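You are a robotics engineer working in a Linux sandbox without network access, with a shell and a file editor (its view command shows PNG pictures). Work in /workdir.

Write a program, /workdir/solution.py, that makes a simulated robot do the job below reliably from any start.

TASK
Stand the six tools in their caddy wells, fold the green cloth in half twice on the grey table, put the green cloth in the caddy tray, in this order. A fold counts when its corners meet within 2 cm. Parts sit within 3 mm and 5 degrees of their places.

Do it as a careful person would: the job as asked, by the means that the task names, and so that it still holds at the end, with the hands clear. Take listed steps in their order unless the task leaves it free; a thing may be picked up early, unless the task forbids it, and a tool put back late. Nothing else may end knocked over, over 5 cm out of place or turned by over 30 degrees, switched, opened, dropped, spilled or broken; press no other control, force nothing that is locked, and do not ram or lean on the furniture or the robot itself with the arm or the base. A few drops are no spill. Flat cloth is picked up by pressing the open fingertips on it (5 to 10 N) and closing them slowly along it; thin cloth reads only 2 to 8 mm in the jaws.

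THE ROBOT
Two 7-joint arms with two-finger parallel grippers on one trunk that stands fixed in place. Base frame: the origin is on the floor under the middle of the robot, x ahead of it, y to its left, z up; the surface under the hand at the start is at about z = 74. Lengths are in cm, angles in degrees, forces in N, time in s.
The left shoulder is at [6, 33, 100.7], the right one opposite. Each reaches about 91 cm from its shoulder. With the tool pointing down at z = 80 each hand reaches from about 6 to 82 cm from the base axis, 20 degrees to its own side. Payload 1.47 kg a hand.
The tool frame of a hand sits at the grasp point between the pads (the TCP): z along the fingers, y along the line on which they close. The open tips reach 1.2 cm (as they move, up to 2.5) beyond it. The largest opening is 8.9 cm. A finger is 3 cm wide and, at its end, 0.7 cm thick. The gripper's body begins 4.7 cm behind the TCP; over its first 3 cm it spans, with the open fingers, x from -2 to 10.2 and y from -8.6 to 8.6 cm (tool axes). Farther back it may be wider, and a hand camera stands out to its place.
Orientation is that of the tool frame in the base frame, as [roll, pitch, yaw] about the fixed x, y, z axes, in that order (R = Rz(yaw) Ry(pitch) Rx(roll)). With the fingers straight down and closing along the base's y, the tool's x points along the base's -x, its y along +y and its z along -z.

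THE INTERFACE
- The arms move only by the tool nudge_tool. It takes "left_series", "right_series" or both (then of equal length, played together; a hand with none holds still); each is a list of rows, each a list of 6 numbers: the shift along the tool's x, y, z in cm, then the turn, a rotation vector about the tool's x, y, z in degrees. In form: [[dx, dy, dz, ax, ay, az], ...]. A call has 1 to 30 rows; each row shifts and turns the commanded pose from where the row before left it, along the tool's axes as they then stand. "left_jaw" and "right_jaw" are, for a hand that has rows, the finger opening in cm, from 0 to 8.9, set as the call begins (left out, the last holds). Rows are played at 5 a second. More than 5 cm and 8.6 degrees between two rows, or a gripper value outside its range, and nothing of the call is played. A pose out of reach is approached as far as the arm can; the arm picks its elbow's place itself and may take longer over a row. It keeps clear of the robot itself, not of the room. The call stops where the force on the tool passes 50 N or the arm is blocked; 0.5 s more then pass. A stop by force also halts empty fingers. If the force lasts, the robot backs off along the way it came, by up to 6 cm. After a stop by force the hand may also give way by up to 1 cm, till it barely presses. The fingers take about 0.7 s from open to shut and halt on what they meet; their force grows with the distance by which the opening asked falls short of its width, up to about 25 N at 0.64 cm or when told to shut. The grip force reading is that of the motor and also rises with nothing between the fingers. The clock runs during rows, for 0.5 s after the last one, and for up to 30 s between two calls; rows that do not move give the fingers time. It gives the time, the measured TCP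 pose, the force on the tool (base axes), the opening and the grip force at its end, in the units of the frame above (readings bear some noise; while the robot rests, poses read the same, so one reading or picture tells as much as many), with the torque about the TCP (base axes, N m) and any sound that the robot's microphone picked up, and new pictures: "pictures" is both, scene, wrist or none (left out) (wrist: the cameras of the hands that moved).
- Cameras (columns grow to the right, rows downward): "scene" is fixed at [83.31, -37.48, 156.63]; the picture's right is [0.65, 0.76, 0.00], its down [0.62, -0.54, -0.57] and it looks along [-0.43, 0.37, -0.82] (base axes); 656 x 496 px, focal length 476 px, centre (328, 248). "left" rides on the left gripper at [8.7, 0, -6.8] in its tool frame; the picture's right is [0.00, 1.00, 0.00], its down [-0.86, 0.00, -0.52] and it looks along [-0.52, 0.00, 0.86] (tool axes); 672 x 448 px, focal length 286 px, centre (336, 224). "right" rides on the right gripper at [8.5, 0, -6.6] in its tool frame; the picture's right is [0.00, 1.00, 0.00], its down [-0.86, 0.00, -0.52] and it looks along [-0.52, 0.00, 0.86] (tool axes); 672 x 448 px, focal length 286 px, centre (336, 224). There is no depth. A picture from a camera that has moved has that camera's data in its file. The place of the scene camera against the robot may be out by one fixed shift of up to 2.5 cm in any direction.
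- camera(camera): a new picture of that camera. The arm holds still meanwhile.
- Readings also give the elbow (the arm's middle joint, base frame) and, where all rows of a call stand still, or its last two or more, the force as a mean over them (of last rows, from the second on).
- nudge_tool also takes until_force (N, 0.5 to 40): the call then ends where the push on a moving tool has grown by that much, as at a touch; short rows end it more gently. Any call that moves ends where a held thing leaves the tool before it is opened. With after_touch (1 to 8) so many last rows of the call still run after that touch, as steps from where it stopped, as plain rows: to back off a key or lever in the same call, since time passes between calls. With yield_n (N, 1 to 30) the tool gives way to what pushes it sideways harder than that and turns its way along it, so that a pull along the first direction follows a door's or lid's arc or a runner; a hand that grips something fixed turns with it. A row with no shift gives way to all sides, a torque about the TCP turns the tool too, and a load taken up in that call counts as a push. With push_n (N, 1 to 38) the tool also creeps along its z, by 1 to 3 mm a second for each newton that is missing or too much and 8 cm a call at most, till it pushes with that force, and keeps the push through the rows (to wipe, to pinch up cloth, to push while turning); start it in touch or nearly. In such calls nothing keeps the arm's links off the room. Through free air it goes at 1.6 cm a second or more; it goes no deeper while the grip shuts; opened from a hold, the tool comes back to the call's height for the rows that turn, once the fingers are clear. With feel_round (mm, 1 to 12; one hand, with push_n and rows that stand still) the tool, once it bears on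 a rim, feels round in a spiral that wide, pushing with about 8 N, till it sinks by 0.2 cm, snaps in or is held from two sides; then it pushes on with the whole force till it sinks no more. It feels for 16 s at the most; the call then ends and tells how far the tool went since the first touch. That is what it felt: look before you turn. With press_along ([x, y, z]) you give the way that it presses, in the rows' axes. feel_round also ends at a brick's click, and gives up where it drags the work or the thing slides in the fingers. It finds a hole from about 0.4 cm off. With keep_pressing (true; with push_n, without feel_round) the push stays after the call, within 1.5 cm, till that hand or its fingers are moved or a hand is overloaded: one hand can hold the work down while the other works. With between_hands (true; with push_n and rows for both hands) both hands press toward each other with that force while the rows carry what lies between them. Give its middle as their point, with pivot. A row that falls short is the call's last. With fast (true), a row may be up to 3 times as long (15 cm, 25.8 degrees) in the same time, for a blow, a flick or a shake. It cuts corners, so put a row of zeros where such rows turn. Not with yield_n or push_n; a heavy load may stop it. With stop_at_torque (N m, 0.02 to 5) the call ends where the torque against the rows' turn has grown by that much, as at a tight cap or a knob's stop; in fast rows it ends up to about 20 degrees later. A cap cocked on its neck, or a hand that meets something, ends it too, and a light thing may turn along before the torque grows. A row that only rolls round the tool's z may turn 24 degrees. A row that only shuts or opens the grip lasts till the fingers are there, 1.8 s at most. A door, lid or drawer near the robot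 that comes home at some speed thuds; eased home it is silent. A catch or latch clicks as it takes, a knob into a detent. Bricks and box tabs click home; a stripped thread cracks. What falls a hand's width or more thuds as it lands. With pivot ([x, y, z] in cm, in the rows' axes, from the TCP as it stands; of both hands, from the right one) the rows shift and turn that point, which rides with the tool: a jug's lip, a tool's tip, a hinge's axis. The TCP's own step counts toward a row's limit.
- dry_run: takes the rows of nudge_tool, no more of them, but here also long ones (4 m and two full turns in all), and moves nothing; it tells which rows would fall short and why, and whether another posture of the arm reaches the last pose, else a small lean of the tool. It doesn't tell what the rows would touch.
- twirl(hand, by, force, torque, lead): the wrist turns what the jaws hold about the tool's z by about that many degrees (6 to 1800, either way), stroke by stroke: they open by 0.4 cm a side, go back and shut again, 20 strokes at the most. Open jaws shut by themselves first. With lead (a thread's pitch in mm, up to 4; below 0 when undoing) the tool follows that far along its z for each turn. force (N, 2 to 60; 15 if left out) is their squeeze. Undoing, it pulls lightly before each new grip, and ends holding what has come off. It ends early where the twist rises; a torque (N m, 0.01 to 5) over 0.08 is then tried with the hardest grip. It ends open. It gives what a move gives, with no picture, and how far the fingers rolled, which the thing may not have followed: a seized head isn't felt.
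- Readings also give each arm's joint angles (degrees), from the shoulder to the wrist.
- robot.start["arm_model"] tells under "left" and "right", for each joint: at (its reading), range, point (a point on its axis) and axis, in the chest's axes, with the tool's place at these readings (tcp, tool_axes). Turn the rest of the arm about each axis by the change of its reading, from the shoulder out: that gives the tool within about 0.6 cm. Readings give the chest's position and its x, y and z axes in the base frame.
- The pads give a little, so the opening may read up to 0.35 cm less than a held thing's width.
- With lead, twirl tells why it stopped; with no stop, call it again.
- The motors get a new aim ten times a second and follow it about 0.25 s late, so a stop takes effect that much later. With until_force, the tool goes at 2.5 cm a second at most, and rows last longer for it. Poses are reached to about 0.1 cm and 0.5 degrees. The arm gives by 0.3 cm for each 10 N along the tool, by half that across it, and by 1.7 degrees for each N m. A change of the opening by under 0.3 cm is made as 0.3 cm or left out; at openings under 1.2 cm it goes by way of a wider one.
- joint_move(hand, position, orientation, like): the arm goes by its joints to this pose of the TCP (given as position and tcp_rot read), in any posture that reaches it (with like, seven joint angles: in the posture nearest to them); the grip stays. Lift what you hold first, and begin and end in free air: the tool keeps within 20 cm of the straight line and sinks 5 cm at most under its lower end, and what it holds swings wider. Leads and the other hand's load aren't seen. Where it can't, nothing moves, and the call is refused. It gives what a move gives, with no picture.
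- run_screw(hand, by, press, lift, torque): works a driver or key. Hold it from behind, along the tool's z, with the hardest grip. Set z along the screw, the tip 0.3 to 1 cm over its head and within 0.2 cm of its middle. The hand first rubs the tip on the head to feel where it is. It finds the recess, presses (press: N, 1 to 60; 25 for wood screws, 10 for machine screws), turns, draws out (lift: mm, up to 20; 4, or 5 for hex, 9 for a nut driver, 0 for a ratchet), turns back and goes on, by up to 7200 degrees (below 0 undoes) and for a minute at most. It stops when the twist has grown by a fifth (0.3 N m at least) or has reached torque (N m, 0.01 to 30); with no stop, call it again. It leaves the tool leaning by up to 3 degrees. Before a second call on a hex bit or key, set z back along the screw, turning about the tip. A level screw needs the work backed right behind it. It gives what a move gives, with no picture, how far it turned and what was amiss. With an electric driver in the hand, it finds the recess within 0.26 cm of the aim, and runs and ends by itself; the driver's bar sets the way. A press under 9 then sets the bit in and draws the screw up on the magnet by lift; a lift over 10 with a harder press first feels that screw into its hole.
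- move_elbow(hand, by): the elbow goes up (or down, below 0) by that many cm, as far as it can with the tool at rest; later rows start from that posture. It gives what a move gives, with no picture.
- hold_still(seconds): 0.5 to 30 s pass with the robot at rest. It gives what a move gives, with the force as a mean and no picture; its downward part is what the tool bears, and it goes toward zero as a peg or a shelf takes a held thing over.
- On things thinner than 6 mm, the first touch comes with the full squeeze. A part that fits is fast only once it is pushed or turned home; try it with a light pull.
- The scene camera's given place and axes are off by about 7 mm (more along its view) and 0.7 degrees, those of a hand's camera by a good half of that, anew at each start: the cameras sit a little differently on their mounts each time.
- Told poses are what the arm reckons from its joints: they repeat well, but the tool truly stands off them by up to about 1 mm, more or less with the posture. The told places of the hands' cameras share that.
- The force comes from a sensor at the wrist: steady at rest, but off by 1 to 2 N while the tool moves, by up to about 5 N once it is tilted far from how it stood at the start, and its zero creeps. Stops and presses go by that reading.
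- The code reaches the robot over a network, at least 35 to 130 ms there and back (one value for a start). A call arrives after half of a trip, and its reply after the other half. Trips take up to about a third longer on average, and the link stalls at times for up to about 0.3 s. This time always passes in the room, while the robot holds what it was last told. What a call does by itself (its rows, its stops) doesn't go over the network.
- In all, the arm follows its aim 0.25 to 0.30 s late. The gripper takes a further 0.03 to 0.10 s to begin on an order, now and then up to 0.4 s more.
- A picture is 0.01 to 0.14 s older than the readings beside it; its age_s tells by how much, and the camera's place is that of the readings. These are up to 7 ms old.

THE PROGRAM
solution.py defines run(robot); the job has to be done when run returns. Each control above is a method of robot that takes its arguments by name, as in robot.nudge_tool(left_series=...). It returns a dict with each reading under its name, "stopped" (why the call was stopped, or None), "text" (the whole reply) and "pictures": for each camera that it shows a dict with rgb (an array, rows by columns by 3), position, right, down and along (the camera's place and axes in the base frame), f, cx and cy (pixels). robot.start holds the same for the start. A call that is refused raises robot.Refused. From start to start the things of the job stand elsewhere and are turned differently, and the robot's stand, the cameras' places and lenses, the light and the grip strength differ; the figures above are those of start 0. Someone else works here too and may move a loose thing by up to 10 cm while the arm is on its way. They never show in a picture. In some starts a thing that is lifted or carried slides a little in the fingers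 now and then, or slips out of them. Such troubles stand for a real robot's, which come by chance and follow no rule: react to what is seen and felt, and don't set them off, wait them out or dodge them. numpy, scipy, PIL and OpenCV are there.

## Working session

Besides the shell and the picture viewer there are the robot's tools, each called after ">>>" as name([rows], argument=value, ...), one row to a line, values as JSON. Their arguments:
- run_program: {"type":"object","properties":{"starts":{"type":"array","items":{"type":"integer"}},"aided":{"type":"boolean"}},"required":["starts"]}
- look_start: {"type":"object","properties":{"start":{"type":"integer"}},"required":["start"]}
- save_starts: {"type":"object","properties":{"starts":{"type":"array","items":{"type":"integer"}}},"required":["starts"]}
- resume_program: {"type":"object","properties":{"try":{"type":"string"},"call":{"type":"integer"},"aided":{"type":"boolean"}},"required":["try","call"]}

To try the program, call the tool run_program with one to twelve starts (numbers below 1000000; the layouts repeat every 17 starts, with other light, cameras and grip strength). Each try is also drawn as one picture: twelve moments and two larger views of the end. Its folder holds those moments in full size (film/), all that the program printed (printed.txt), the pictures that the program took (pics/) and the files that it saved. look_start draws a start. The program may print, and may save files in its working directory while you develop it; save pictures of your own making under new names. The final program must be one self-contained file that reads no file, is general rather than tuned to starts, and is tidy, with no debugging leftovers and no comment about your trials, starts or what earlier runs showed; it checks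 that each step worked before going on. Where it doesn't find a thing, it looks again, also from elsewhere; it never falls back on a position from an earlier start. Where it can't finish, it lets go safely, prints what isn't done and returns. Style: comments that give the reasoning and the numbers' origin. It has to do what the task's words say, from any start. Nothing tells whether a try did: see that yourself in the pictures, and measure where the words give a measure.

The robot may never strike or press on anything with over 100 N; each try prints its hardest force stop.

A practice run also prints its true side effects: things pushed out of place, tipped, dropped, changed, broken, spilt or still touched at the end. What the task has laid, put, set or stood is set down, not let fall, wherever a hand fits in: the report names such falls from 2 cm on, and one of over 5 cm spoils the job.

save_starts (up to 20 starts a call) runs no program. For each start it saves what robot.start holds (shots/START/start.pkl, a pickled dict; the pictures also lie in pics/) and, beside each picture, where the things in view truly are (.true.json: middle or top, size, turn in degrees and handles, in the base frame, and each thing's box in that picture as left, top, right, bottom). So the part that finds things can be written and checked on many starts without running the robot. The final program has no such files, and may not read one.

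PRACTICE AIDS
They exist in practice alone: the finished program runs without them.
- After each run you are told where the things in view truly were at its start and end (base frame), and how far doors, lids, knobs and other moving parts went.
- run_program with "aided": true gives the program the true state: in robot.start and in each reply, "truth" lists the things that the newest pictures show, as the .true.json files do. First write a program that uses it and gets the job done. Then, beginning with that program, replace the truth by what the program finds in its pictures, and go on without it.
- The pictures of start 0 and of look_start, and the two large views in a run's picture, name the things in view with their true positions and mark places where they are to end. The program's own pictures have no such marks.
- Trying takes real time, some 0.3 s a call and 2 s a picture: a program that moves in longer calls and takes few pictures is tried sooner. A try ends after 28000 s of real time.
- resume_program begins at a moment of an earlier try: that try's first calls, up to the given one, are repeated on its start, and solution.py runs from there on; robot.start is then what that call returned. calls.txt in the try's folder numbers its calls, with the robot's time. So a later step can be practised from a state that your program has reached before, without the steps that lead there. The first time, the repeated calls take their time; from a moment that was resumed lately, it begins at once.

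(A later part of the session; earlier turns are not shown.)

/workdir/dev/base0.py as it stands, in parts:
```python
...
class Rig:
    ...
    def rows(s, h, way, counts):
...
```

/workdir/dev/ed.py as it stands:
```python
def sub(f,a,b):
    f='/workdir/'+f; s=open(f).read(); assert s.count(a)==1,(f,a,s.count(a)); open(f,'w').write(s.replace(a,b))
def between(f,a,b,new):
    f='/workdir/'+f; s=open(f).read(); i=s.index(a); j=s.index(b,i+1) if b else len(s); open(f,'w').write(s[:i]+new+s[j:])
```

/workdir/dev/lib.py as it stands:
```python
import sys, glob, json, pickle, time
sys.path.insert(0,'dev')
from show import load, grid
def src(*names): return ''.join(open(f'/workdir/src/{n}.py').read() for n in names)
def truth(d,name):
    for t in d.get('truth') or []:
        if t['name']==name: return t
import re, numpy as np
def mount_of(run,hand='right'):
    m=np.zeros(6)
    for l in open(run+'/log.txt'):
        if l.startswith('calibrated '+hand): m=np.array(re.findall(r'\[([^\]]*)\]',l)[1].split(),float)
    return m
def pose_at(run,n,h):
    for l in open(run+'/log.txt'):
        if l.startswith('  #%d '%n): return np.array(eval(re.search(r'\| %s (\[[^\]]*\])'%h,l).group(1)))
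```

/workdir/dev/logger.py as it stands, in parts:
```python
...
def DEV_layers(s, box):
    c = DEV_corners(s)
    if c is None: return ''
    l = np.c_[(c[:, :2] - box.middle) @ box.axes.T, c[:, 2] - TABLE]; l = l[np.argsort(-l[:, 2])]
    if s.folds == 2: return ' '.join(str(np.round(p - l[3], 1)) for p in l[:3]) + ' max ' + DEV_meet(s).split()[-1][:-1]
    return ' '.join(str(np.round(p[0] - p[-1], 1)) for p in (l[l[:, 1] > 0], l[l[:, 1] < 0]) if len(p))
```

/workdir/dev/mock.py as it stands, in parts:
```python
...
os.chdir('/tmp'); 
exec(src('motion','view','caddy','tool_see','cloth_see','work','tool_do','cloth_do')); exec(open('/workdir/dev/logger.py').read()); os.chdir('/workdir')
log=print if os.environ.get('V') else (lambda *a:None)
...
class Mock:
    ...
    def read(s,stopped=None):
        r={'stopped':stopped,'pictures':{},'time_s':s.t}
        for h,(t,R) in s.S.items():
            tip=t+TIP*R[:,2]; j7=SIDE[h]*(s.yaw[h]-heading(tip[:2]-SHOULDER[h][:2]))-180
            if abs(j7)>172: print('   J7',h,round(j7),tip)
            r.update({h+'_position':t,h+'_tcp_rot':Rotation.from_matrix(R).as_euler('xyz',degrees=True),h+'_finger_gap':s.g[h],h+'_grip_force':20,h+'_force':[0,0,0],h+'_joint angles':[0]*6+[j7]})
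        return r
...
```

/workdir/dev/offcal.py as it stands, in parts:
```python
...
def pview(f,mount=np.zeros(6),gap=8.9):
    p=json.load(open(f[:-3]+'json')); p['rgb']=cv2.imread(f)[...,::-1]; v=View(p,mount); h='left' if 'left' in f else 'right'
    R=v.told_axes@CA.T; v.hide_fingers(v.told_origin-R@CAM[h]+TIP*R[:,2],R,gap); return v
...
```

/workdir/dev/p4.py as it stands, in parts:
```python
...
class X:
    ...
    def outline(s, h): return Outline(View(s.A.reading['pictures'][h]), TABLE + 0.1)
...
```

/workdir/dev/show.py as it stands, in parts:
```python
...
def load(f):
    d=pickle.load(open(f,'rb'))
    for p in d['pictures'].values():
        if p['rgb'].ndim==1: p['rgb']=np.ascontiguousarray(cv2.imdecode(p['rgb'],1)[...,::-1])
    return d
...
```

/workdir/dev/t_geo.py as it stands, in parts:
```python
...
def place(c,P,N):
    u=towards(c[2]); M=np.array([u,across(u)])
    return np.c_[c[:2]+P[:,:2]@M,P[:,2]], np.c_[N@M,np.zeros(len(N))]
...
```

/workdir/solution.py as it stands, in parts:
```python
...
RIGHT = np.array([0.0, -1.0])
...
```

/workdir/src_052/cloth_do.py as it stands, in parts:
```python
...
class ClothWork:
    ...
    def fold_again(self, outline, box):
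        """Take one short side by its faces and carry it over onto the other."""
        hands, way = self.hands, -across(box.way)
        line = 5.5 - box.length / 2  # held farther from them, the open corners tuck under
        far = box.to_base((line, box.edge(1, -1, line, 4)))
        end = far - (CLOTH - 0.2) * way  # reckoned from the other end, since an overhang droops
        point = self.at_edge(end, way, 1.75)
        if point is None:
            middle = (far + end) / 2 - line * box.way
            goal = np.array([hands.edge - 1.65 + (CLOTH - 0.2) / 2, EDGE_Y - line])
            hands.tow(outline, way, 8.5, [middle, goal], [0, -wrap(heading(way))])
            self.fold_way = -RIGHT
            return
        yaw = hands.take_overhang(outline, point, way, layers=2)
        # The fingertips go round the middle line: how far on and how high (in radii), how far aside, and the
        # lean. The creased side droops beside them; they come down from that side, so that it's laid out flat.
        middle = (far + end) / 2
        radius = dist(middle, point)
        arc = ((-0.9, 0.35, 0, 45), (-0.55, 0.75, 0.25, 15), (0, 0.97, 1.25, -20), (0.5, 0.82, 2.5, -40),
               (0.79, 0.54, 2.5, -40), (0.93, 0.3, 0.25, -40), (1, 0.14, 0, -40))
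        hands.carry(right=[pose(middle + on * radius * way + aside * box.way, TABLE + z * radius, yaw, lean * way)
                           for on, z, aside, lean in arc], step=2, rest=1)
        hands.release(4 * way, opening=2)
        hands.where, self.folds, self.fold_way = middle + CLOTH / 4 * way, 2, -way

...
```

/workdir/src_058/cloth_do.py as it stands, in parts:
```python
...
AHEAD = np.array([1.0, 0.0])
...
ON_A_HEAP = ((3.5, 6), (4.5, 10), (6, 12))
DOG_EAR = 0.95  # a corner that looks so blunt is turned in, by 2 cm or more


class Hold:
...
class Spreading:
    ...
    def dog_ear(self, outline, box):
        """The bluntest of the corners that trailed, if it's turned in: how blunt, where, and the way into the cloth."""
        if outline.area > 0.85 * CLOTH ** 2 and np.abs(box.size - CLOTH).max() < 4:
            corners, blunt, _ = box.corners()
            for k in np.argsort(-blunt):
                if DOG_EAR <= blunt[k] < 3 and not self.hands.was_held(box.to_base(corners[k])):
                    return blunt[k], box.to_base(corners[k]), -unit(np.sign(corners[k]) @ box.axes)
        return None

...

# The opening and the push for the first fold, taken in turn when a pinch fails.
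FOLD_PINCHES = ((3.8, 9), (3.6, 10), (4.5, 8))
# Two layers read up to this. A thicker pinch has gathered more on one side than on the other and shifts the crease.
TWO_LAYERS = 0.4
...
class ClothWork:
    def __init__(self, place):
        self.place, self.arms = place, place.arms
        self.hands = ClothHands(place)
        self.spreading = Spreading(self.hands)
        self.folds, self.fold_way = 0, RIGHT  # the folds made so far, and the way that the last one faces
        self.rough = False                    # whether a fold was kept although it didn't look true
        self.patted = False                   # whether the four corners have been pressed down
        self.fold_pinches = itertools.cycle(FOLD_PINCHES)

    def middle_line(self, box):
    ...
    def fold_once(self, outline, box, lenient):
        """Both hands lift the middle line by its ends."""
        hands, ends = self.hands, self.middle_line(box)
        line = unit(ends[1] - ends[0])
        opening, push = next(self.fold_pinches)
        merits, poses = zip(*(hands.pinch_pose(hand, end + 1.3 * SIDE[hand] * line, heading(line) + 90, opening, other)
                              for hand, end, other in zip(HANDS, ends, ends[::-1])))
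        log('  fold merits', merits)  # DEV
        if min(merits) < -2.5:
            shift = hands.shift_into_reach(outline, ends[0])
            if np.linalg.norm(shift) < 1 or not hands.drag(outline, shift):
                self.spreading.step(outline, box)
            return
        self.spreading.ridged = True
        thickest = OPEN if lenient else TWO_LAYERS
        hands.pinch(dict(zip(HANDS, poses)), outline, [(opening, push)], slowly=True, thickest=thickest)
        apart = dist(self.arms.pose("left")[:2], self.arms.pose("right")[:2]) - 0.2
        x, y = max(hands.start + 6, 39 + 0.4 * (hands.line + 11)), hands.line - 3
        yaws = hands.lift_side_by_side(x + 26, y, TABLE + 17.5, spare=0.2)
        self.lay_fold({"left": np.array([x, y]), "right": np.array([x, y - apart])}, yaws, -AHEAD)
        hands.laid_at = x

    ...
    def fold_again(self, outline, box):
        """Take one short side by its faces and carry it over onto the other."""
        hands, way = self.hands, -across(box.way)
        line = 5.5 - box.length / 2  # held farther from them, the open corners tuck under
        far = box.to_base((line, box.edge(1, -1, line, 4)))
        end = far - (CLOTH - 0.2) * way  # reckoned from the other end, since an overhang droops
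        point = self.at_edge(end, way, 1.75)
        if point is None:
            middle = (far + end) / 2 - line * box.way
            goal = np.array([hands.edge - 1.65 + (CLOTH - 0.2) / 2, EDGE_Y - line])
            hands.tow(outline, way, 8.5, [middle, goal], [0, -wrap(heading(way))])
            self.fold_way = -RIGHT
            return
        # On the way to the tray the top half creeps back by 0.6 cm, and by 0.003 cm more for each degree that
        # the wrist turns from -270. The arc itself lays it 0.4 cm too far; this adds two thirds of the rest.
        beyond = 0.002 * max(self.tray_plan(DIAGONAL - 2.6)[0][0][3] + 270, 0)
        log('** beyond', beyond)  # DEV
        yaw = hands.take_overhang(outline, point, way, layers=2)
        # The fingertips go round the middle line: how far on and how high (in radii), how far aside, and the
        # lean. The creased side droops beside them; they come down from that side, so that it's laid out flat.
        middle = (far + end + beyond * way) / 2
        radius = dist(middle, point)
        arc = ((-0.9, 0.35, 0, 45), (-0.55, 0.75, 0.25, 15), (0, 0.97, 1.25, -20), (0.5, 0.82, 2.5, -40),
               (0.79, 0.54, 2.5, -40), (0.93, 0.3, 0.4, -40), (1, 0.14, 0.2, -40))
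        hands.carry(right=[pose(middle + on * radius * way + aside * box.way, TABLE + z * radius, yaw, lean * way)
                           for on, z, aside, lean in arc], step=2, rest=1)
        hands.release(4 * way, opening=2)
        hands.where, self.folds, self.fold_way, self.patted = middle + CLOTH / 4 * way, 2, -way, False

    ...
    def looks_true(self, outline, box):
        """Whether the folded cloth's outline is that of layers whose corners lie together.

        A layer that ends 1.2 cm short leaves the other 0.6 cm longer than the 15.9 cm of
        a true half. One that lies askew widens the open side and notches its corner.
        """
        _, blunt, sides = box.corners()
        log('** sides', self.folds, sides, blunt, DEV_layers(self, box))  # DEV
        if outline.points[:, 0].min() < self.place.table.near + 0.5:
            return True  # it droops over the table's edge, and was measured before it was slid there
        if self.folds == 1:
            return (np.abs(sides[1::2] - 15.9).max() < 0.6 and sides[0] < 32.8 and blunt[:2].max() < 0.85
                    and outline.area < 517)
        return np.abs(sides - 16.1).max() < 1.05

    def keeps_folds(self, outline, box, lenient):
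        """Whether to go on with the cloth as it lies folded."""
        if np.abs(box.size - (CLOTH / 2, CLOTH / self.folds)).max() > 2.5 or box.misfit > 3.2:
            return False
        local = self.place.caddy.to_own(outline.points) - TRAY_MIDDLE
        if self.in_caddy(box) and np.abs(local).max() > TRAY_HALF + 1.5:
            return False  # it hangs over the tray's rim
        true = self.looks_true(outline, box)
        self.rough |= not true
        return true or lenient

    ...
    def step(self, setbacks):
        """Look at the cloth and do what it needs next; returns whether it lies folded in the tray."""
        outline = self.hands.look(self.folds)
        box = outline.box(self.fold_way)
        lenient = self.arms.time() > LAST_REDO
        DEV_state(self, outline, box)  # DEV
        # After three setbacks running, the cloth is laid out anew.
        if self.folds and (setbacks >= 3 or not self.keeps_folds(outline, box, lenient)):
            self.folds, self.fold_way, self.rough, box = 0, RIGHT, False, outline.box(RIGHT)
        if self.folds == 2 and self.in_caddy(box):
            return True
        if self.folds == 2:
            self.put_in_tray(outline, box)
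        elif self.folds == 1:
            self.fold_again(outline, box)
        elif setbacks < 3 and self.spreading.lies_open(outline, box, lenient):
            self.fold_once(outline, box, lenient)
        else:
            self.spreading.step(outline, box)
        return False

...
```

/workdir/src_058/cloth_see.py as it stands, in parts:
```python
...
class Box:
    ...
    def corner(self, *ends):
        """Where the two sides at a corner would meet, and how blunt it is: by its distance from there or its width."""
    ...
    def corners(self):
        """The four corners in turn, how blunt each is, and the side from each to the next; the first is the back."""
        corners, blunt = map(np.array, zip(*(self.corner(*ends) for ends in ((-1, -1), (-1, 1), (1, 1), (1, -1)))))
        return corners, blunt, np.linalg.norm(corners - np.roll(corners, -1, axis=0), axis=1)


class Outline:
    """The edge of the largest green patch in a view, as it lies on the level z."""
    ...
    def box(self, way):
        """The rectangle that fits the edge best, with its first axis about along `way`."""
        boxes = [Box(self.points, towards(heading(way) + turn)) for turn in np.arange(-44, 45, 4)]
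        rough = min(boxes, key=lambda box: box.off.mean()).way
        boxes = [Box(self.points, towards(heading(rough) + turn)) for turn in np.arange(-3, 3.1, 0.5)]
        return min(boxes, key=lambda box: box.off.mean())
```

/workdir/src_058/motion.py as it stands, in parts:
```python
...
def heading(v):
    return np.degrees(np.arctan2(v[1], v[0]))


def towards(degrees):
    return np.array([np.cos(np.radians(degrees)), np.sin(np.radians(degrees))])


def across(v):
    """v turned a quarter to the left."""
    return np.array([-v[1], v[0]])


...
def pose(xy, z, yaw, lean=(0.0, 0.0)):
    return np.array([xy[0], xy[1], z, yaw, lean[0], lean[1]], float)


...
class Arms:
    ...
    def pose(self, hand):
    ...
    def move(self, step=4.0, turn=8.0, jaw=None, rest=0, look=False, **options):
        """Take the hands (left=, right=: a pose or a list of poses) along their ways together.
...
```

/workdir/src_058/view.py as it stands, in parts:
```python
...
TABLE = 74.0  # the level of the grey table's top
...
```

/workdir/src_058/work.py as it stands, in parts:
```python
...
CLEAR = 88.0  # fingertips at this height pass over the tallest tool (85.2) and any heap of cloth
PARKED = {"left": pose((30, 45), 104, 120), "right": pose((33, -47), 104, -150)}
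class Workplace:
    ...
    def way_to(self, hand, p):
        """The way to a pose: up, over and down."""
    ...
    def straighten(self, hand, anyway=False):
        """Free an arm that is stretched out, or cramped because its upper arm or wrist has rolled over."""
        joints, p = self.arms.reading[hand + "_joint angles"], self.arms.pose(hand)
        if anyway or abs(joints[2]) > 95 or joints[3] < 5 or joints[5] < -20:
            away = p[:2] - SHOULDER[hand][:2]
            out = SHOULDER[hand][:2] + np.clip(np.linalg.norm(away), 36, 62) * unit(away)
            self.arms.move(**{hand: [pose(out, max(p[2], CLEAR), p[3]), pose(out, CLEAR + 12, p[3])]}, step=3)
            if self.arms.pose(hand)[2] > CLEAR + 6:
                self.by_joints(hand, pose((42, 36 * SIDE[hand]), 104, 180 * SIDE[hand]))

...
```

```bash
cd /workdir; cat > dev/t_acc2.py <<'EOF'
from offcal import *
import os
np.set_printoptions(precision=2, suppress=True, linewidth=200)
CALS=json.load(open('dev/cals.json'))
import io, contextlib
def finals(f):
    g={}
    with contextlib.redirect_stdout(io.StringIO()): exec(open(f).read(),g)
    return g['D']
D={**finals('dev/judge053.py'),**finals('dev/judge058.py')}
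for k,(tr,tools,mid,c) in D.items():
    run=('053' if k<400 else '058')+'_start%d'%k; rows=[]
    for f in sorted(glob.glob(f'runs/{run}/pics/*_right.png'),key=lambda f:int(os.path.basename(f).split('_')[0])):
        p=json.load(open(f[:-3]+'json'))
        if p['along'][2]>-0.95 or abs(p['right'][1]+1)>0.01 or int(os.path.basename(f).split('_')[0])<90: continue
        rows.append(f)
    c=np.array(c); d=c[:,:2].mean(0)-mid; a=towards(heading(d)+225); x=c[:,:2]@a; y=c[:,:2]@across(a)
    skew=abs(x[0]+x[2]-x[1]-x[3])/2; skewy=abs(y[0]+y[2]-y[1]-y[3])/2
    s=''; first2=None
    for f in rows[::-1][:14]:
        v=pview(f,np.array(CALS[run][2])); o=Outline(v,TABLE+.24)
        if o.area<330: first2=Outline(v,TABLE+.48); continue
        if np.ptp(o.points[:,1])>25:
            b=o.box(-AHEAD); C,bl,sd=b.corners()
            sk=(C[0,1]+C[1,1]-C[2,1]-C[3,1])/2
            s='f1 %s %s a%.0f shift %.1f'%(sd,bl,o.area,sk); break
    b=first2.box(-AHEAD); _,bl,sd=b.corners()
    print(k,'max %.1f skew %.1f %.1f'%(np.linalg.norm(c[:,None]-c,axis=2).max(),skew,skewy),s,'| f2',sd,bl,'%.1f'%b.misfit)
EOF
python3 dev/t_acc2.py
```

```text
300 max 1.4 skew 0.5 0.1 f1 [31.51 16.11 31.67 16.  ] [0.19 0.4  0.11 0.06] a501 shift 0.1 | f2 [16.29 15.84 15.74 16.18] [0.55 0.04 0.37 0.18] 0.3
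301 max 2.3 skew 0.4 0.2 f1 [31.85 15.91 31.39 15.72] [0.12 0.36 0.11 0.12] a502 shift 0.2 | f2 [16.18 16.   16.09 15.83] [0.41 0.38 0.34 0.12] 0.3
302 max 1.1 skew 0.1 0.0 f1 [32.18 16.05 31.11 16.02] [0.41 0.58 0.15 0.06] a499 shift -0.2 | f2 [16.27 16.12 16.08 16.09] [0.63 0.25 0.28 0.18] 0.5
303 max 1.3 skew 0.0 0.0 f1 [32.17 16.16 31.59 16.03] [0.4  0.41 0.1  0.19] a507 shift 0.2 | f2 [16.22 16.12 15.9  16.23] [0.64 0.41 0.26 0.08] 0.4
304 max 2.0 skew 0.2 0.3 f1 [32.04 16.1  31.63 16.18] [0.12 0.36 0.13 0.19] a511 shift 0.1 | f2 [16.56 15.96 15.98 15.95] [0.7  0.12 0.47 0.04] 0.4
305 max 2.1 skew 1.4 0.0 f1 [32.22 16.06 31.61 15.98] [0.41 0.17 0.07 0.09] a505 shift 0.2 | f2 [15.83 17.1  15.84 15.99] [0.74 1.12 0.29 0.19] 0.9
306 max 1.0 skew 0.1 0.1 f1 [32.01 16.15 31.58 16.05] [0.24 0.31 0.15 0.21] a506 shift 0.3 | f2 [15.95 16.07 16.33 15.79] [0.39 0.17 0.43 0.13] 0.3
307 max 1.9 skew 1.0 0.1 f1 [31.83 16.21 31.97 15.95] [0.39 0.26 0.21 0.16] a506 shift -0.1 | f2 [16.05 16.07 15.83 16.11] [0.68 0.13 0.22 0.3 ] 0.5
308 max 1.2 skew 0.4 0.0 f1 [32.39 16.21 31.18 15.89] [0.53 0.64 0.13 0.02] a505 shift 0.2 | f2 [15.88 15.96 16.14 15.85] [0.22 0.26 0.41 0.19] 0.4
309 max 0.8 skew 0.5 0.2 f1 [31.9  16.24 31.69 15.86] [0.22 0.41 0.15 0.16] a506 shift 0.2 | f2 [16.08 16.12 16.01 16.16] [0.55 0.3  0.36 0.07] 0.4
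310 max 0.9 skew 0.2 0.1 f1 [32.53 15.98 31.4  16.05] [0.68 0.38 0.16 0.04] a510 shift -0.3 | f2 [15.89 16.15 16.25 16.21] [0.32 0.32 0.38 0.21] 0.4
311 max 1.3 skew 0.1 0.2 f1 [32.01 16.25 31.14 15.81] [0.05 0.49 0.28 0.21] a502 shift 0.5 | f2 [16.26 15.92 16.27 15.44] [0.23 0.17 0.29 0.21] 0.3
400 max 1.8 skew 0.6 0.2 f1 [31.72 15.95 31.   16.02] [0.32 0.22 0.26 0.26] a493 shift -0.3 | f2 [15.93 15.99 15.8  16.18] [0.7  0.34 0.29 0.21] 0.5
402 max 1.1 skew 0.2 0.1 f1 [31.86 15.98 31.51 15.9 ] [0.35 0.52 0.06 0.09] a498 shift 0.1 | f2 [15.74 16.1  15.86 16.4 ] [0.21 0.52 0.14 0.24] 0.4
403 max 2.3 skew 1.2 0.3 f1 [32.35 15.86 31.37 15.8 ] [0.32 0.2  0.05 0.07] a507 shift 0.2 | f2 [15.74 16.87 15.82 16.2 ] [0.59 0.62 0.14 0.12] 0.5
404 max 2.1 skew 1.2 0.1 f1 [32.44 16.08 31.53 15.62] [0.05 0.44 0.13 0.03] a501 shift 0.3 | f2 [15.64 16.35 15.76 15.58] [0.52 0.31 0.23 0.09] 1.3
405 max 1.4 skew 0.3 0.2 f1 [32.04 15.95 31.54 15.93] [0.44 0.22 0.09 0.24] a501 shift -0.2 | f2 [15.92 15.84 15.93 16.18] [0.56 0.17 0.24 0.13] 0.4
406 max 2.0 skew 1.6 0.3 f1 [32.79 15.59 31.64 16.2 ] [0.54 0.52 0.41 0.03] a503 shift 0.3 | f2 [15.93 16.74 15.94 15.65] [0.66 0.54 0.35 0.02] 1.3
407 max 2.6 skew 1.5 0.1 f1 [32.49 16.07 31.47 15.73] [0.31 0.81 0.09 0.08] a502 shift 0.3 | f2 [15.83 16.44 15.94 16.15] [0.65 0.99 0.28 0.29] 0.7
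408 max 3.1 skew 0.1 1.1 f1 [32.58 16.11 31.59 15.96] [0.27 0.51 0.16 0.23] a507 shift 0.2 | f2 [15.76 16.98 16.03 16.2 ] [0.5  0.88 0.22 0.12] 0.7
409 max 1.5 skew 0.9 0.1 f1 [31.78 16.14 31.61 16.15] [0.65 0.21 0.04 0.16] a508 shift -0.1 | f2 [16.   16.18 15.86 15.69] [0.28 0.23 0.24 0.19] 0.4
410 max 2.0 skew 0.2 0.6 f1 [32.08 16.14 31.37 15.8 ] [0.25 0.35 0.18 0.06] a501 shift -0.1 | f2 [15.85 16.15 15.79 16.28] [0.3  0.4  0.28 0.16] 0.3
411 max 0.7 skew 0.2 0.2 f1 [32.09 15.74 31.75 15.79] [0.33 0.14 0.03 0.06] a510 shift -0.1 | f2 [16.13 16.22 15.87 16.3 ] [0.71 0.42 0.23 0.13] 0.5
```

```bash
cd /workdir; for b in 053 058; do for r in runs/${b}_start*; do python3 - $r <<'EOF'
import sys,os,glob
r=sys.argv[1]; L=open(r+'/calls.txt').read().strip().split('\n'); t=float(L[-1].split()[1])
fs=glob.glob(r+'/pics/*'); m=[os.path.getmtime(f) for f in fs]
print(r[5:],'sim %4.0f'%t,'pics span %.0f min'%((max(m)-min(m))/60),'end-solution %.0f'%((os.path.getmtime(r+'/calls.txt')-os.path.getmtime(r+'/solution.py'))/60), end=' | ')
EOF
done; echo; done; nproc
cat > dev/t_ear3.py <<'EOF'
from offcal import *
import os
np.set_printoptions(precision=1, suppress=True, linewidth=200)
CALS=json.load(open('dev/cals.json'))
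for run in sys.argv[1:]:
    print(run)
    for f in sorted(glob.glob(f'runs/{run}/pics/*_right.png'),key=lambda f:int(os.path.basename(f).split('_')[0])):
        p=json.load(open(f[:-3]+'json'))
        if p['along'][2]>-0.95 or abs(p['right'][1]+1)>0.01 or int(os.path.basename(f).split('_')[0])<90: continue
        o=Outline(pview(f,np.array(CALS[run][2])),TABLE+.12)
        if o.area<750: continue
        b=o.box(RIGHT); C,bl,sd=b.corners()
        print('  ',os.path.basename(f)[:3],'%.0f'%o.area,b.size,'NL FL FR NR',bl,sd,'x %.0f'%b.middle[0])
EOF
python3 dev/t_ear3.py 058_start401 058_start410 058_start411
```

```text
053_start300 sim  687 pics span 0 min end-solution -29971150 | 053_start301 sim  586 pics span 0 min end-solution -29971150 | 053_start302 sim  932 pics span 0 min end-solution -29971151 | 053_start303 sim  527 pics span 0 min end-solution -29971151 | 053_start304 sim  557 pics span 0 min end-solution -29971151 | 053_start305 sim 1201 pics span 0 min end-solution -29971150 | 053_start306 sim  555 pics span 0 min end-solution -29971151 | 053_start307 sim 1358 pics span 0 min end-solution -29971151 | 053_start308 sim  584 pics span 0 min end-solution -29971150 | 053_start309 sim  652 pics span 0 min end-solution -29971150 | 053_start310 sim  895 pics span 0 min end-solution -29971150 | 053_start311 sim  539 pics span 0 min end-solution -29971151 | 
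058_start400 sim  780 pics span 0 min end-solution -29971302 | 058_start401 sim 2225 pics span 0 min end-solution -29971302 | 058_start402 sim  674 pics span 0 min end-solution -29971302 | 058_start403 sim  692 pics span 0 min end-solution -29971302 | 058_start404 sim  540 pics span 0 min end-solution -29971302 | 058_start405 sim 1051 pics span 0 min end-solution -29971302 | 058_start406 sim 1254 pics span 0 min end-solution -29971302 | 058_start407 sim 1332 pics span 0 min end-solution -29971302 | 058_start408 sim  559 pics span 0 min end-solution -29971302 | 058_start409 sim  762 pics span 0 min end-solution -29971302 | 058_start410 sim 1041 pics span 0 min end-solution -29971302 | 058_start411 sim 1592 pics span 0 min end-solution -29971302 | 
2
058_start401
   160 968 [31.6 31.5] NL FL FR NR [0.2 0.1 1.9 0.4] [31.4 26.  29.2 32. ] x 39
   169 972 [31.6 31.5] NL FL FR NR [0.3 0.1 1.6 0.4] [31.4 27.1 31.2 31.8] x 39
   191 844 [31.7 27.3] NL FL FR NR [0.7 1.2 0.3 0.3] [25.5 32.1 27.7 31.1] x 49
   212 994 [31.6 31.7] NL FL FR NR [3.6 0.1 0.2 0.3] [31.8 31.  31.6 31.9] x 39
   233 963 [31.2 31.4] NL FL FR NR [3.8 0.6 0.2 0.3] [31.2 30.9 31.9 31.5] x 45
   254 978 [31.4 31.5] NL FL FR NR [3.1 0.5 0.4 0.4] [31.2 31.2 32.1 31.5] x 39
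   274 980 [31.6 31.5] NL FL FR NR [3.3 0.5 0.4 0.4] [31.6 31.8 31.8 30.6] x 45
   295 981 [31.4 31.5] NL FL FR NR [3.3 0.5 0.5 0.4] [31.3 31.7 32.  31. ] x 45
   315 978 [31.5 31.4] NL FL FR NR [3.3 0.6 0.4 0.4] [31.1 31.6 31.7 31.1] x 46
   335 981 [31.6 31.4] NL FL FR NR [3.1 0.7 0.3 0.4] [31.2 31.7 31.7 31.1] x 46
   355 979 [31.5 31.4] NL FL FR NR [3.2 0.7 0.3 0.4] [31.1 31.5 31.7 31.1] x 46
   375 981 [31.5 31.5] NL FL FR NR [3.1 0.5 0.4 0.4] [31.3 31.5 31.9 31.3] x 45
   395 979 [31.5 31.4] NL FL FR NR [3.3 0.6 0.3 0.4] [31.1 31.7 31.8 30.8] x 45
   415 977 [31.5 31.4] NL FL FR NR [3.3 0.6 0.2 0.4] [31.3 31.6 31.5 30.8] x 45
   435 976 [31.5 31.4] NL FL FR NR [0.4 0.2 0.4 3.3] [31.5 31.8 30.7 31.4] x 38
   455 985 [31.6 31.6] NL FL FR NR [0.6 0.3 0.4 3.2] [31.7 31.6 31.6 31.1] x 45
   475 985 [31.5 31.7] NL FL FR NR [0.6 0.2 0.3 3.3] [32.  30.3 31.8 31.2] x 45
   495 961 [31.2 31.4] NL FL FR NR [0.6 1.4 0.3 3.2] [32.  30.6 30.3 31.2] x 45
   515 969 [31.3 31.4] NL FL FR NR [3.  0.4 3.3 0.7] [31.6 31.  31.2 30.9] x 38
   542 963 [31.5 31.1] NL FL FR NR [0.5 3.3 0.9 3. ] [31.5 30.8 30.9 31.5] x 38
   562 966 [31.4 31.4] NL FL FR NR [0.7 3.1 0.9 2.9] [31.1 30.9 31.2 31.4] x 38
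   591 981 [31.6 31.3] NL FL FR NR [0.6 3.2 0.5 2.9] [32.  31.7 31.3 31.2] x 45
   599 985 [31.8 31.5] NL FL FR NR [0.5 3.1 0.4 3.3] [31.9 31.3 31.8 31.9] x 45
   626 965 [31.4 31.4] NL FL FR NR [0.5 3.4 0.3 3.4] [31.2 30.6 31.5 31.5] x 38
   645 978 [31.7 31.3] NL FL FR NR [0.4 3.5 0.4 3.3] [32.  31.3 31.7 31.2] x 45
   665 973 [31.5 31.4] NL FL FR NR [0.4 3.6 0.4 3.1] [31.2 30.4 31.9 31.3] x 39
   684 987 [31.7 31.6] NL FL FR NR [0.5 3.2 0.2 3. ] [32.2 31.5 31.6 31.3] x 45
   704 984 [31.6 31.6] NL FL FR NR [0.5 3.  0.4 3. ] [31.9 31.4 32.1 31.1] x 45
   724 968 [31.5 31.3] NL FL FR NR [0.4 3.  0.5 3.3] [31.6 30.3 31.7 31.2] x 38
   743 978 [31.6 31.3] NL FL FR NR [0.5 3.1 0.3 3.2] [32.1 31.6 31.6 31.2] x 45
   934 782 [28.8 31.1] NL FL FR NR [3.1 8.3 0.9 0.9] [12.8 37.8 31.3 29.8] x 46
058_start410
   156 975 [31.2 31.5] NL FL FR NR [0.2 1.1 0.2 0.3] [31.2 32.2 31.6 30.5] x 45
   177 988 [31.6 31.6] NL FL FR NR [0.2 0.5 0.3 0.3] [31.3 31.6 32.  31.5] x 39
   192 951 [31.5 30.5] NL FL FR NR [0.2 1.  0.3 0.5] [30.7 31.5 30.9 30.5] x 39
   201 953 [31.5 30.6] NL FL FR NR [0.2 0.7 0.3 0.4] [31.  31.3 30.9 30.5] x 39
   222 973 [31.5 31.2] NL FL FR NR [0.2 0.6 0.5 0.3] [31.5 31.9 31.5 30.6] x 45
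   237 943 [31.2 30.5] NL FL FR NR [0.3 0.9 0.4 0.3] [30.8 31.4 30.5 30.6] x 46
   258 992 [31.7 31.6] NL FL FR NR [0.1 0.4 1.6 0.4] [31.6 31.4 32.1 31.5] x 39
   267 1000 [31.8 31.7] NL FL FR NR [0.2 0.4 1.6 0.5] [31.8 32.1 32.2 31.4] x 39
   295 866 [31.8 27.4] NL FL FR NR [1.5 0.4 0.1 0.5] [27.4 31.9 27.6 31.9] x 50
   322 982 [31.6 31.4] NL FL FR NR [1.4 0.1 0.3 0.4] [31.  30.9 31.7 31.3] x 38
   342 986 [31.6 31.5] NL FL FR NR [1.4 0.3 0.2 0.5] [31.7 31.5 31.5 31.1] x 45
   351 987 [31.7 31.4] NL FL FR NR [0.4 0.4 0.2 0.5] [31.8 31.5 31.5 31.5] x 45
   368 948 [31.5 30.6] NL FL FR NR [0.3 0.3 0.2 0.5] [30.1 30.6 31.  31. ] x 46
   388 988 [31.6 31.5] NL FL FR NR [0.3 0.3 0.2 0.5] [31.1 31.1 31.9 31.7] x 39
058_start411
   193 964 [31.2 31.3] NL FL FR NR [1.3 0.4 0.3 0.4] [30.7 31.1 31.4 30.9] x 38
   214 992 [31.6 31.6] NL FL FR NR [1.  0.5 0.2 0.3] [31.2 32.  31.9 31.3] x 45
   223 994 [31.7 31.6] NL FL FR NR [1.4 0.4 0.3 0.2] [31.8 31.4 31.9 31.9] x 42
   232 993 [31.7 31.6] NL FL FR NR [1.4 0.4 0.3 0.2] [31.8 31.5 31.9 31.9] x 42
   252 839 [31.5 27.5] NL FL FR NR [0.2 1.4 0.2 0.7] [27.2 31.7 25.2 30.4] x 33
   254 837 [31.5 27.3] NL FL FR NR [0.2 1.4 0.3 0.8] [27.1 31.8 25.1 30.4] x 33
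   274 965 [31.3 31.3] NL FL FR NR [0.4 0.5 0.7 0.5] [31.7 30.9 31.  30.6] x 45
   289 947 [31.4 30.7] NL FL FR NR [0.4 0.5 0.5 0.4] [31.2 30.7 29.9 30.2] x 46
   309 961 [31.1 31.3] NL FL FR NR [0.3 0.6 0.5 0.9] [31.5 30.9 31.1 30.6] x 38
   324 946 [31.3 30.7] NL FL FR NR [0.3 0.7 0.5 0.8] [29.9 31.  30.9 30.6] x 38
   345 983 [31.6 31.3] NL FL FR NR [0.3 1.  0.3 0.7] [31.4 31.7 31.7 31. ] x 45
   365 989 [31.6 31.5] NL FL FR NR [0.3 1.1 0.2 0.6] [31.2 31.2 31.8 31.8] x 39
   373 992 [31.7 31.5] NL FL FR NR [0.3 0.6 0.2 0.6] [31.4 31.4 31.8 31.8] x 39
   506 965 [31.4 31.3] NL FL FR NR [0.3 1.7 0.1 0.5] [31.5 28.9 31.7 31.3] x 45
   526 975 [31.6 31.4] NL FL FR NR [0.3 2.1 0.4 0.3] [31.1 30.6 31.3 31.6] x 39
   534 990 [31.8 31.5] NL FL FR NR [0.3 1.7 0.4 0.3] [31.9 31.2 31.3 31.5] x 39
   543 994 [31.8 31.6] NL FL FR NR [0.3 1.8 0.4 0.4] [31.9 31.5 31.4 31.3] x 39
   565 857 [31.7 27.5] NL FL FR NR [1.5 0.4 0.8 0.7] [27.6 32.2 26.3 31.1] x 50
   584 990 [31.7 31.5] NL FL FR NR [0.1 0.4 0.2 0.6] [30.8 31.  31.6 31.5] x 39
```

```bash
cd /workdir; for r in runs/052_start2* runs/05[4567]_*; do echo "$(basename $r): $(grep -A30 'gripped 2' $r/log.txt | grep -m1 -A1 '== fold2' | tr '\n' ' ' | sed 's/MEET \[[^]]*\]//; s/  */ /g' | cut -c1-170) -> $(grep 'sides 2' $r/log.txt | tail -1 | sed 's/.*max/max/')"; done; sed -i "s/'%.1f'%b.misfit/'%.2f'%b.misfit, 'area %.0f'%first2.area/" dev/t_acc2.py; python3 dev/t_acc2.py | sed 's/skew.*|//' 
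```

```text
052_start200: == fold2 260 [16.21 16.31 0.64] [-20.21 53.17] 391 ** sides 2 [15.89 16.29 16.3 16.18] [0.33 0.69 0.63 0.17] [1.1 2.1 0.8] [0.3 1.4 0.8] [1.8 0.1 0.1] max 2.5  -> max 2.3
052_start201: == fold2 282 [18.35 15.95 1.02] [13.08 63.8 ] 246 hold -1.2 [ 58.25 -45.01] [ 40.5 -60.83] False 2.6 [-13.5 22.5]  -> max 3.7
052_start202: == fold2 253 [15.97 16.07 0.5 ] [57.47 38.81] 273 ** sides 2 [16.09 15.89 16.15 15.96] [0.69 0.11 0.4 0.04] [-0.6 0.2 1.2] [-0.8 0. 0.8] [-0.3 0.2 0.1] max 1.4  -> max 1.0
052_start203: == fold2 259 [16.36 15.99 0.34] [50.55 41.13] 182 ** sides 2 [16.05 16.27 16. 16.03] [0.46 0.2 0.26 0.05] [-0.9 0.2 0.9] [-0.8 0. 0.4] [-0.1 0.2 0.2] max 1.3  -> max 0.9
052_start204: == fold2 257 [16.12 16.05 0.31] [67.44 4.45] 165 ** sides 2 [16.09 16.09 16.06 15.9 ] [0.48 0.28 0.27 0.05] [-0.4 0.7 1.4] [-0.8 0.7 0.4] [-0.5 0.5 0.3] max 1.6  -> max 1.1
052_start205: == fold2 254 [16.15 15.84 0.41] [-42.39 -32.22] 319 ** sides 2 [15.78 16.35 15.93 16.1 ] [0.33 0.4 0.29 0.12] [-0.3 -0.6 2.4] [-0.7 0. 1.2] [ 0.5 -0.5 0.1] max 2.5  -> max 1.8
052_start206: == fold2 260 [16.14 16.38 0.43] [-62.26 -7.81] 294 ** sides 2 [15.88 16.21 16.54 16.09] [0.3 0.33 0.41 0.45] [-0.8 -1.1 0.5] [-0.8 -0.2 0.4] [-0.2 -1.9 0. ] max 1.9  -> max 1.7
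052_start207: == fold2 256 [16.24 15.97 0.47] [-56.63 7.12] 234 ** sides 2 [16.27 16.03 15.69 16.01] [0.67 0.24 0.44 0.17] [-0.7 0.3 0.4] [-1.1 0.4 0.1] [-0. 0.3 0.1] max 1.2  -> max 0.7
052_start208: == fold2 257 [16.28 16.1 0.48] [ 4.62 49.21] 194 ** sides 2 [15.81 15.93 16.04 16.25] [0.48 0.23 0.39 0.18] [0.1 0.3 0.5] [-0.1 0.3 0.3] [-0.4 0.2 0.1] max 0.6  -> max 1.2
052_start209: == fold2 258 [16.18 16.11 0.45] [54.1 -1.99] 171 ** sides 2 [16.23 16.34 16.32 15.77] [0.53 0.23 0.29 0.14] [-1.1 0.4 1.3] [-0.6 0.5 0.8] [-0.8 0.3 0.6] max 1.7  -> max 1.3
052_start210: == fold2 259 [16.26 16.19 0.53] [-51.94 32.81] 249 ** sides 2 [16.56 15.95 15.81 16.44] [0.83 0.27 0.39 0.18] [0.1 0. 1. ] [ 0.6 -0.4 0.2] [ 0.7 -0.6 0. ] max 1.3  -> max 1.0
052_start211: == fold2 256 [16.1 16.23 0.53] [-66.22 1.8 ] 219 ** sides 2 [16.49 15.74 16.07 16.09] [0.8 0.41 0.34 0.1 ] [0.3 0.7 1.3] [0.5 0.6 0.9] [ 0.3 -0.4 0.2] max 1.6  -> max 1.2
054_start301:  -> max 2.2
055_start304:  -> max 1.8
056_start301:  -> max 1.7
057_start304:  -> max 2.0
300 max 1.4  f2 [16.29 15.84 15.74 16.18] [0.55 0.04 0.37 0.18] 0.33 area 257
301 max 2.3  f2 [16.18 16.   16.09 15.83] [0.41 0.38 0.34 0.12] 0.32 area 255
302 max 1.1  f2 [16.27 16.12 16.08 16.09] [0.63 0.25 0.28 0.18] 0.47 area 258
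303 max 1.3  f2 [16.22 16.12 15.9  16.23] [0.64 0.41 0.26 0.08] 0.44 area 259
304 max 2.0  f2 [16.56 15.96 15.98 15.95] [0.7  0.12 0.47 0.04] 0.40 area 260
305 max 2.1  f2 [15.83 17.1  15.84 15.99] [0.74 1.12 0.29 0.19] 0.92 area 255
306 max 1.0  f2 [15.95 16.07 16.33 15.79] [0.39 0.17 0.43 0.13] 0.30 area 255
307 max 1.9  f2 [16.05 16.07 15.83 16.11] [0.68 0.13 0.22 0.3 ] 0.46 area 252
308 max 1.2  f2 [15.88 15.96 16.14 15.85] [0.22 0.26 0.41 0.19] 0.41 area 254
309 max 0.8  f2 [16.08 16.12 16.01 16.16] [0.55 0.3  0.36 0.07] 0.38 area 258
310 max 0.9  f2 [15.89 16.15 16.25 16.21] [0.32 0.32 0.38 0.21] 0.36 area 260
311 max 1.3  f2 [16.26 15.92 16.27 15.44] [0.23 0.17 0.29 0.21] 0.32 area 255
400 max 1.8  f2 [15.93 15.99 15.8  16.18] [0.7  0.34 0.29 0.21] 0.54 area 253
402 max 1.1  f2 [15.74 16.1  15.86 16.4 ] [0.21 0.52 0.14 0.24] 0.39 area 256
403 max 2.3  f2 [15.74 16.87 15.82 16.2 ] [0.59 0.62 0.14 0.12] 0.49 area 259
404 max 2.1  f2 [15.64 16.35 15.76 15.58] [0.52 0.31 0.23 0.09] 1.25 area 252
405 max 1.4  f2 [15.92 15.84 15.93 16.18] [0.56 0.17 0.24 0.13] 0.42 area 255
406 max 2.0  f2 [15.93 16.74 15.94 15.65] [0.66 0.54 0.35 0.02] 1.32 area 259
407 max 2.6  f2 [15.83 16.44 15.94 16.15] [0.65 0.99 0.28 0.29] 0.73 area 253
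408 max 3.1  f2 [15.76 16.98 16.03 16.2 ] [0.5  0.88 0.22 0.12] 0.65 area 257
409 max 1.5  f2 [16.   16.18 15.86 15.69] [0.28 0.23 0.24 0.19] 0.42 area 252
410 max 2.0  f2 [15.85 16.15 15.79 16.28] [0.3  0.4  0.28 0.16] 0.33 area 256
411 max 0.7  f2 [16.13 16.22 15.87 16.3 ] [0.71 0.42 0.23 0.13] 0.53 area 260
```

```bash
cd /workdir; python3 - <<'EOF'
import sys; sys.path.insert(0,'/workdir/dev')
from ed import *
f='src/cloth_do.py'
sub(f,'(0.93, 0.3, 0.4, -40), (1, 0.14, 0.2, -40))','(0.93, 0.3, 0.25, -40), (1, 0.14, 0, -40))')
sub(f,'beyond = 0.002 *','beyond = 0.0015 *')
sub(f,'this adds two thirds of the rest.','this adds half of the rest.')
sub(f,'''# The opening and the push for the first fold, taken in turn when a pinch fails.
FOLD_PINCHES = ((3.8, 9), (3.6, 10), (4.5, 8))
''','''FOLD_PINCH = (3.8, 9)  # the opening and the push that raise a single ridge; a wider or harder pinch raises two
''')
sub(f,'''        self.fold_pinches = itertools.cycle(FOLD_PINCHES)
''','''        self.undone = {1: 0, 2: 0}            # how often each fold had to be undone
''')
sub(f,'opening, push = next(self.fold_pinches)','opening, push = FOLD_PINCH')
sub(f,'if DOG_EAR <= blunt[k] < 3 and','if DOG_EAR <= blunt[k] < LONGEST_EAR and')
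sub(f,'''DOG_EAR = 0.95  # a corner that looks so blunt is turned in, by 2 cm or more
''','''DOG_EAR = 0.95     # a corner that looks so blunt is turned in, by 2 cm or more
LONGEST_EAR = 4.2  # the tip of a blunter one lies beyond where a stroke begins
''')
between(f,'''        A layer that ends 1.2 cm short leaves''','''    def keeps_folds''','''        A layer that ends 1.2 cm short leaves the other 0.6 cm longer than the 15.9 cm of a true half. One that
        lies askew lengthens the open side, from a true 31.9 or 16.1 cm, and one that is tucked notches a corner.
        """
        _, blunt, sides = box.corners()
        log('** sides', self.folds, sides, blunt, box.misfit, DEV_layers(self, box))  # DEV
        if outline.points[:, 0].min() < self.place.table.near + 0.5:
            return True  # it droops over the table's edge, and was measured before it was slid there
        slack = 0.1 * min(self.undone[self.folds], 4)  # each attempt creases the cloth, so less is asked each time
        if self.folds == 1:
            return (np.abs(sides[1::2] - 15.9).max() < 0.6 and sides[0] < 32.4 + slack and blunt[:2].max() < 0.85
                    and outline.area < 517)
        if not self.patted and (sides[1] > 16.6 + slack or box.misfit > 0.62 + slack):
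            return False
        return np.abs(sides - 16.1).max() < 1.05

''')
sub(f,'''            self.folds, self.fold_way, self.rough, box = 0, RIGHT, False, outline.box(RIGHT)
''','''            self.undone[self.folds] += 1
            self.folds, self.fold_way, self.rough, box = 0, RIGHT, False, outline.box(RIGHT)
''')
sub('src/work.py','''            self.arms.move(**{hand: [pose(out, max(p[2], CLEAR), p[3]), pose(out, CLEAR + 12, p[3])]}, step=3)
''','''            if not self.arms.move(**{hand: [pose(out, max(p[2], CLEAR), p[3]), pose(out, CLEAR + 12, p[3])]}, step=3):
                self.arms.move(**{hand: self.way_to(hand, PARKED[hand])}, step=3)  # it may get out sideways
''')
EOF
grep -n "straighten" src/*.py; timeout 300 python3 dev/mock.py '052_start20[345]' 2>&1 | tail -8 | cut -c1-900; sed -n '/def looks_true/,/def in_caddy/p' src/cloth_do.py
```

```text
src/cloth_do.py:45:                place.straighten(hand)
src/cloth_do.py:797:                    self.place.straighten(hand, anyway=True)
src/motion.py:120:    Nearer than 24 cm to the shoulder the wrist would straighten out and might flip over.
src/tool_do.py:325:                self.place.straighten(self.hand)
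src/work.py:58:    def straighten(self, hand, anyway=False):
src/work.py:89:                    self.straighten(hand, anyway=True)
052_start203 84 f0 > 0 34s; 052_start203 102 f0 > 0 34s; 052_start203 122 f0 > 0 36s; 052_start203 141 f0 > 1 25s; 052_start203 159 f1 > 1 14s; 052_start203 170 f1 > 1 11s; 052_start203 182 f2 > 2 11s; 052_start203 189 f2 > 2 10s; 052_start203 196 f2 > 2 10s; 052_start203 216 f2 > 0 32s; 
052_start204 86 f0 > 0 35s; 052_start204 105 f0 > 0 36s; 052_start204 124 f0 > 1 25s; 052_start204 142 f1 > 1 14s; 052_start204 153 f1 > 2 21s; 052_start204 165 f2 > 2 11s; 052_start204 174 f2 > 2 10s; 052_start204 193 f2 > 2 0s; 
052_start205 87 f0 > 0 35s; 052_start205 111 f0 > 0 13s; 052_start205 129 f0 > 0 36s; 052_start205 148 f0 > 0 37s; 052_start205 155 f0 > 0 36s; 052_start205 176 f0 > 0 13s; 052_start205 184 f0 > 0 13s; 052_start205 210 f0 > 0 36s; 052_start205 229 f0 > 1 26s; 052_start205 248 f0 > 0 13s; 052_start205 267 f0 > 1 26s; 052_start205 285 f1 > 1 13s; 052_start205 298 f1 > 1 11s; 052_start205 307 f1 > 2 21s; 052_start205 319 f2 > 2 11s; 052_start205 326 f2 > 2 10s; 052_start205 333 f2 > 2 10s; 052_start205 354 f2 > 2 0s; 
    def looks_true(self, outline, box):
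        """Whether the folded cloth's outline is that of layers whose corners lie together.

        A layer that ends 1.2 cm short leaves the other 0.6 cm longer than the 15.9 cm of a true half. One that
        lies askew lengthens the open side, from a true 31.9 or 16.1 cm, and one that is tucked notches a corner.
        """
        _, blunt, sides = box.corners()
        log('** sides', self.folds, sides, blunt, box.misfit, DEV_layers(self, box))  # DEV
        if outline.points[:, 0].min() < self.place.table.near + 0.5:
            return True  # it droops over the table's edge, and was measured before it was slid there
        slack = 0.1 * min(self.undone[self.folds], 4)  # each attempt creases the cloth, so less is asked each time
        if self.folds == 1:
            return (np.abs(sides[1::2] - 15.9).max() < 0.6 and sides[0] < 32.4 + slack and blunt[:2].max() < 0.85
                    and outline.area < 517)
        if not self.patted and (sides[1] > 16.6 + slack or box.misfit > 0.62 + slack):
            return False
        return np.abs(sides - 16.1).max() < 1.05

    def keeps_folds(self, outline, box, lenient):
        """Whether to go on with the cloth as it lies folded."""
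        if np.abs(box.size - (CLOTH / 2, CLOTH / self.folds)).max() > 2.5 or box.misfit > 3.2:
            return False
        local = self.place.caddy.to_own(outline.points) - TRAY_MIDDLE
        if self.in_caddy(box) and np.abs(local).max() > TRAY_HALF + 1.5:
            return False  # it hangs over the tray's rim
        true = self.looks_true(outline, box)
        self.rough |= not true
        return true or lenient

    def in_caddy(self, box):
```

```bash
cd /workdir; sed -n '/^class ToolWork/,$p' src/tool_do.py | tail -75
```

```text
        """Roll a lying tool off the wall that it rests against, under the shut fingertips.

        They are 3 cm wide and go twice as far as the tool. They start behind its top, where the wall lets them.
        """
        arms, caddy = self.arms, self.place.caddy
        waist = tool.foot + 0.7 * tool.grip * tool.axis
        hand, way = self.take_hand(waist), across(unit(tool.axis[:2]))
        way *= np.sign(way @ (waist[:2] - caddy.to_base(TRAY_MIDDLE)) * caddy.outside(waist[:2]))
        top = waist[2] + tool.radius
        behind = 1.0 if top > RIM + 0.4 else tool.radius - 1.7
        yaws = [free_yaw(hand, waist, heading(way) + turn) for turn in (0, 180)]
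        p = pose(waist[:2] - behind * way, top + 1.5, max(yaws, key=lambda yaw: yaw[1])[0])
        if hand_clearance(p, 0, self.obstacles(tool)) < 0.3:
            raise Setback("there's no room to get at the " + tool.name)
        self.reach_for(tool, hand, p, jaw=0)
        self.place.go(**{hand: p}, step=1.5, until_force=3)
        arms.move(**{hand: at_height(p, top - 0.5)}, step=0.2, until_force=1.5)
        arms.move(**{hand: arms.pose(hand) + pose(2 * (behind + 1.4) * way, 0, 0)}, step=0.3, rest=2)
        self.place.go(**{hand: at_height(arms.pose(hand), CLEAR)}, step=1.5)

    def raise_up(self, tool):
        """Stand a tool that lies or leans back on its foot, in the tray."""
        place, arms, opening = self.place, self.arms, 2 * tool.radius + 1.1
        plan = self.plan_raising(tool, opening)
        if plan is None:
            self.roll_clear(tool)
            return
        self.hand, grip, end = plan
        hand, before = self.hand, backed_off(grip, 6)
        place.park(OTHER[hand])
        self.reach_for(tool, hand, before, opening)
        arms.move(**{hand: [before, grip]}, step=0.8, until_force=3)
        if dist(arms.pose(hand)[:3], grip[:3]) > 1:
            raise Setback("the hand doesn't get to the " + tool.name)
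        self.grasp(tool, hand)
        lifted = backed_off(grip, 3 * tool.axis[2])
        place.go(**{hand: [lifted] + [in_reach(hand, at_height(p, CLEAR + 5)) for p in (lifted, end)]}, step=2)
        arms.call("move_elbow", hand=hand, by=40)
        place.go(**{hand: at_height(end, end[2] + 3)}, step=2)
        tool.foot, tool.axis = on_level(end[:2] - (axes(end) @ axes(grip).T @ (grip[:3] - tool.foot))[:2], FLOOR), UP
        self.let_go()

    def let_go(self):
        """Set down what is still carried, open just enough to clear it and not its neighbours, and draw back."""
        arms, hand = self.arms, self.hand
        if self.carried and self.holding(self.carried, hand):
            arms.move(**{hand: at_height(arms.pose(hand), TABLE + 1)}, step=0.3, until_force=2.5)
        self.carried = None
        arms.stay([hand], jaw=min(arms.gap(hand) + 2, OPEN))
        back = backed_off(arms.pose(hand), 6 * (arms.pose(hand)[2] < CLEAR - 6))
        up = at_height(back, max(back[2], CLEAR + 0.1 * np.linalg.norm(back[4:])))
        arms.move(**{hand: [in_reach(hand, back, 0.5), in_reach(hand, up, 1)]}, step=2)

    def run(self):
        """Work till a survey shows every tool in its well."""
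        tries = dict.fromkeys(self.tools, 0)
        for _ in range(20):
            try:
                self.survey()
                if all(self.in_well(tool) for tool in self.tools):
                    return
                to_do = [tool for tool in self.tools if tool.foot is not None and not self.in_well(tool)]
                if to_do:
                    # A fallen tool is easier to get at once the others are out of the tray.
                    tool = min(to_do, key=lambda tool: (tries[tool] // 3, not tool.standing()))
                    tries[tool] += 1
                    log('==', tool.name)  # DEV
                    tool.doubted = True
                    (self.stand if tool.standing() else self.raise_up)(tool)
                    tool.doubted = False
            except Setback as setback:
                log('SETBACK', setback)  # DEV
                self.let_go()
                self.place.straighten(self.hand)
        raise GiveUp("out of its well: " + ", ".join(tool.name for tool in self.tools if not self.in_well(tool)))
```

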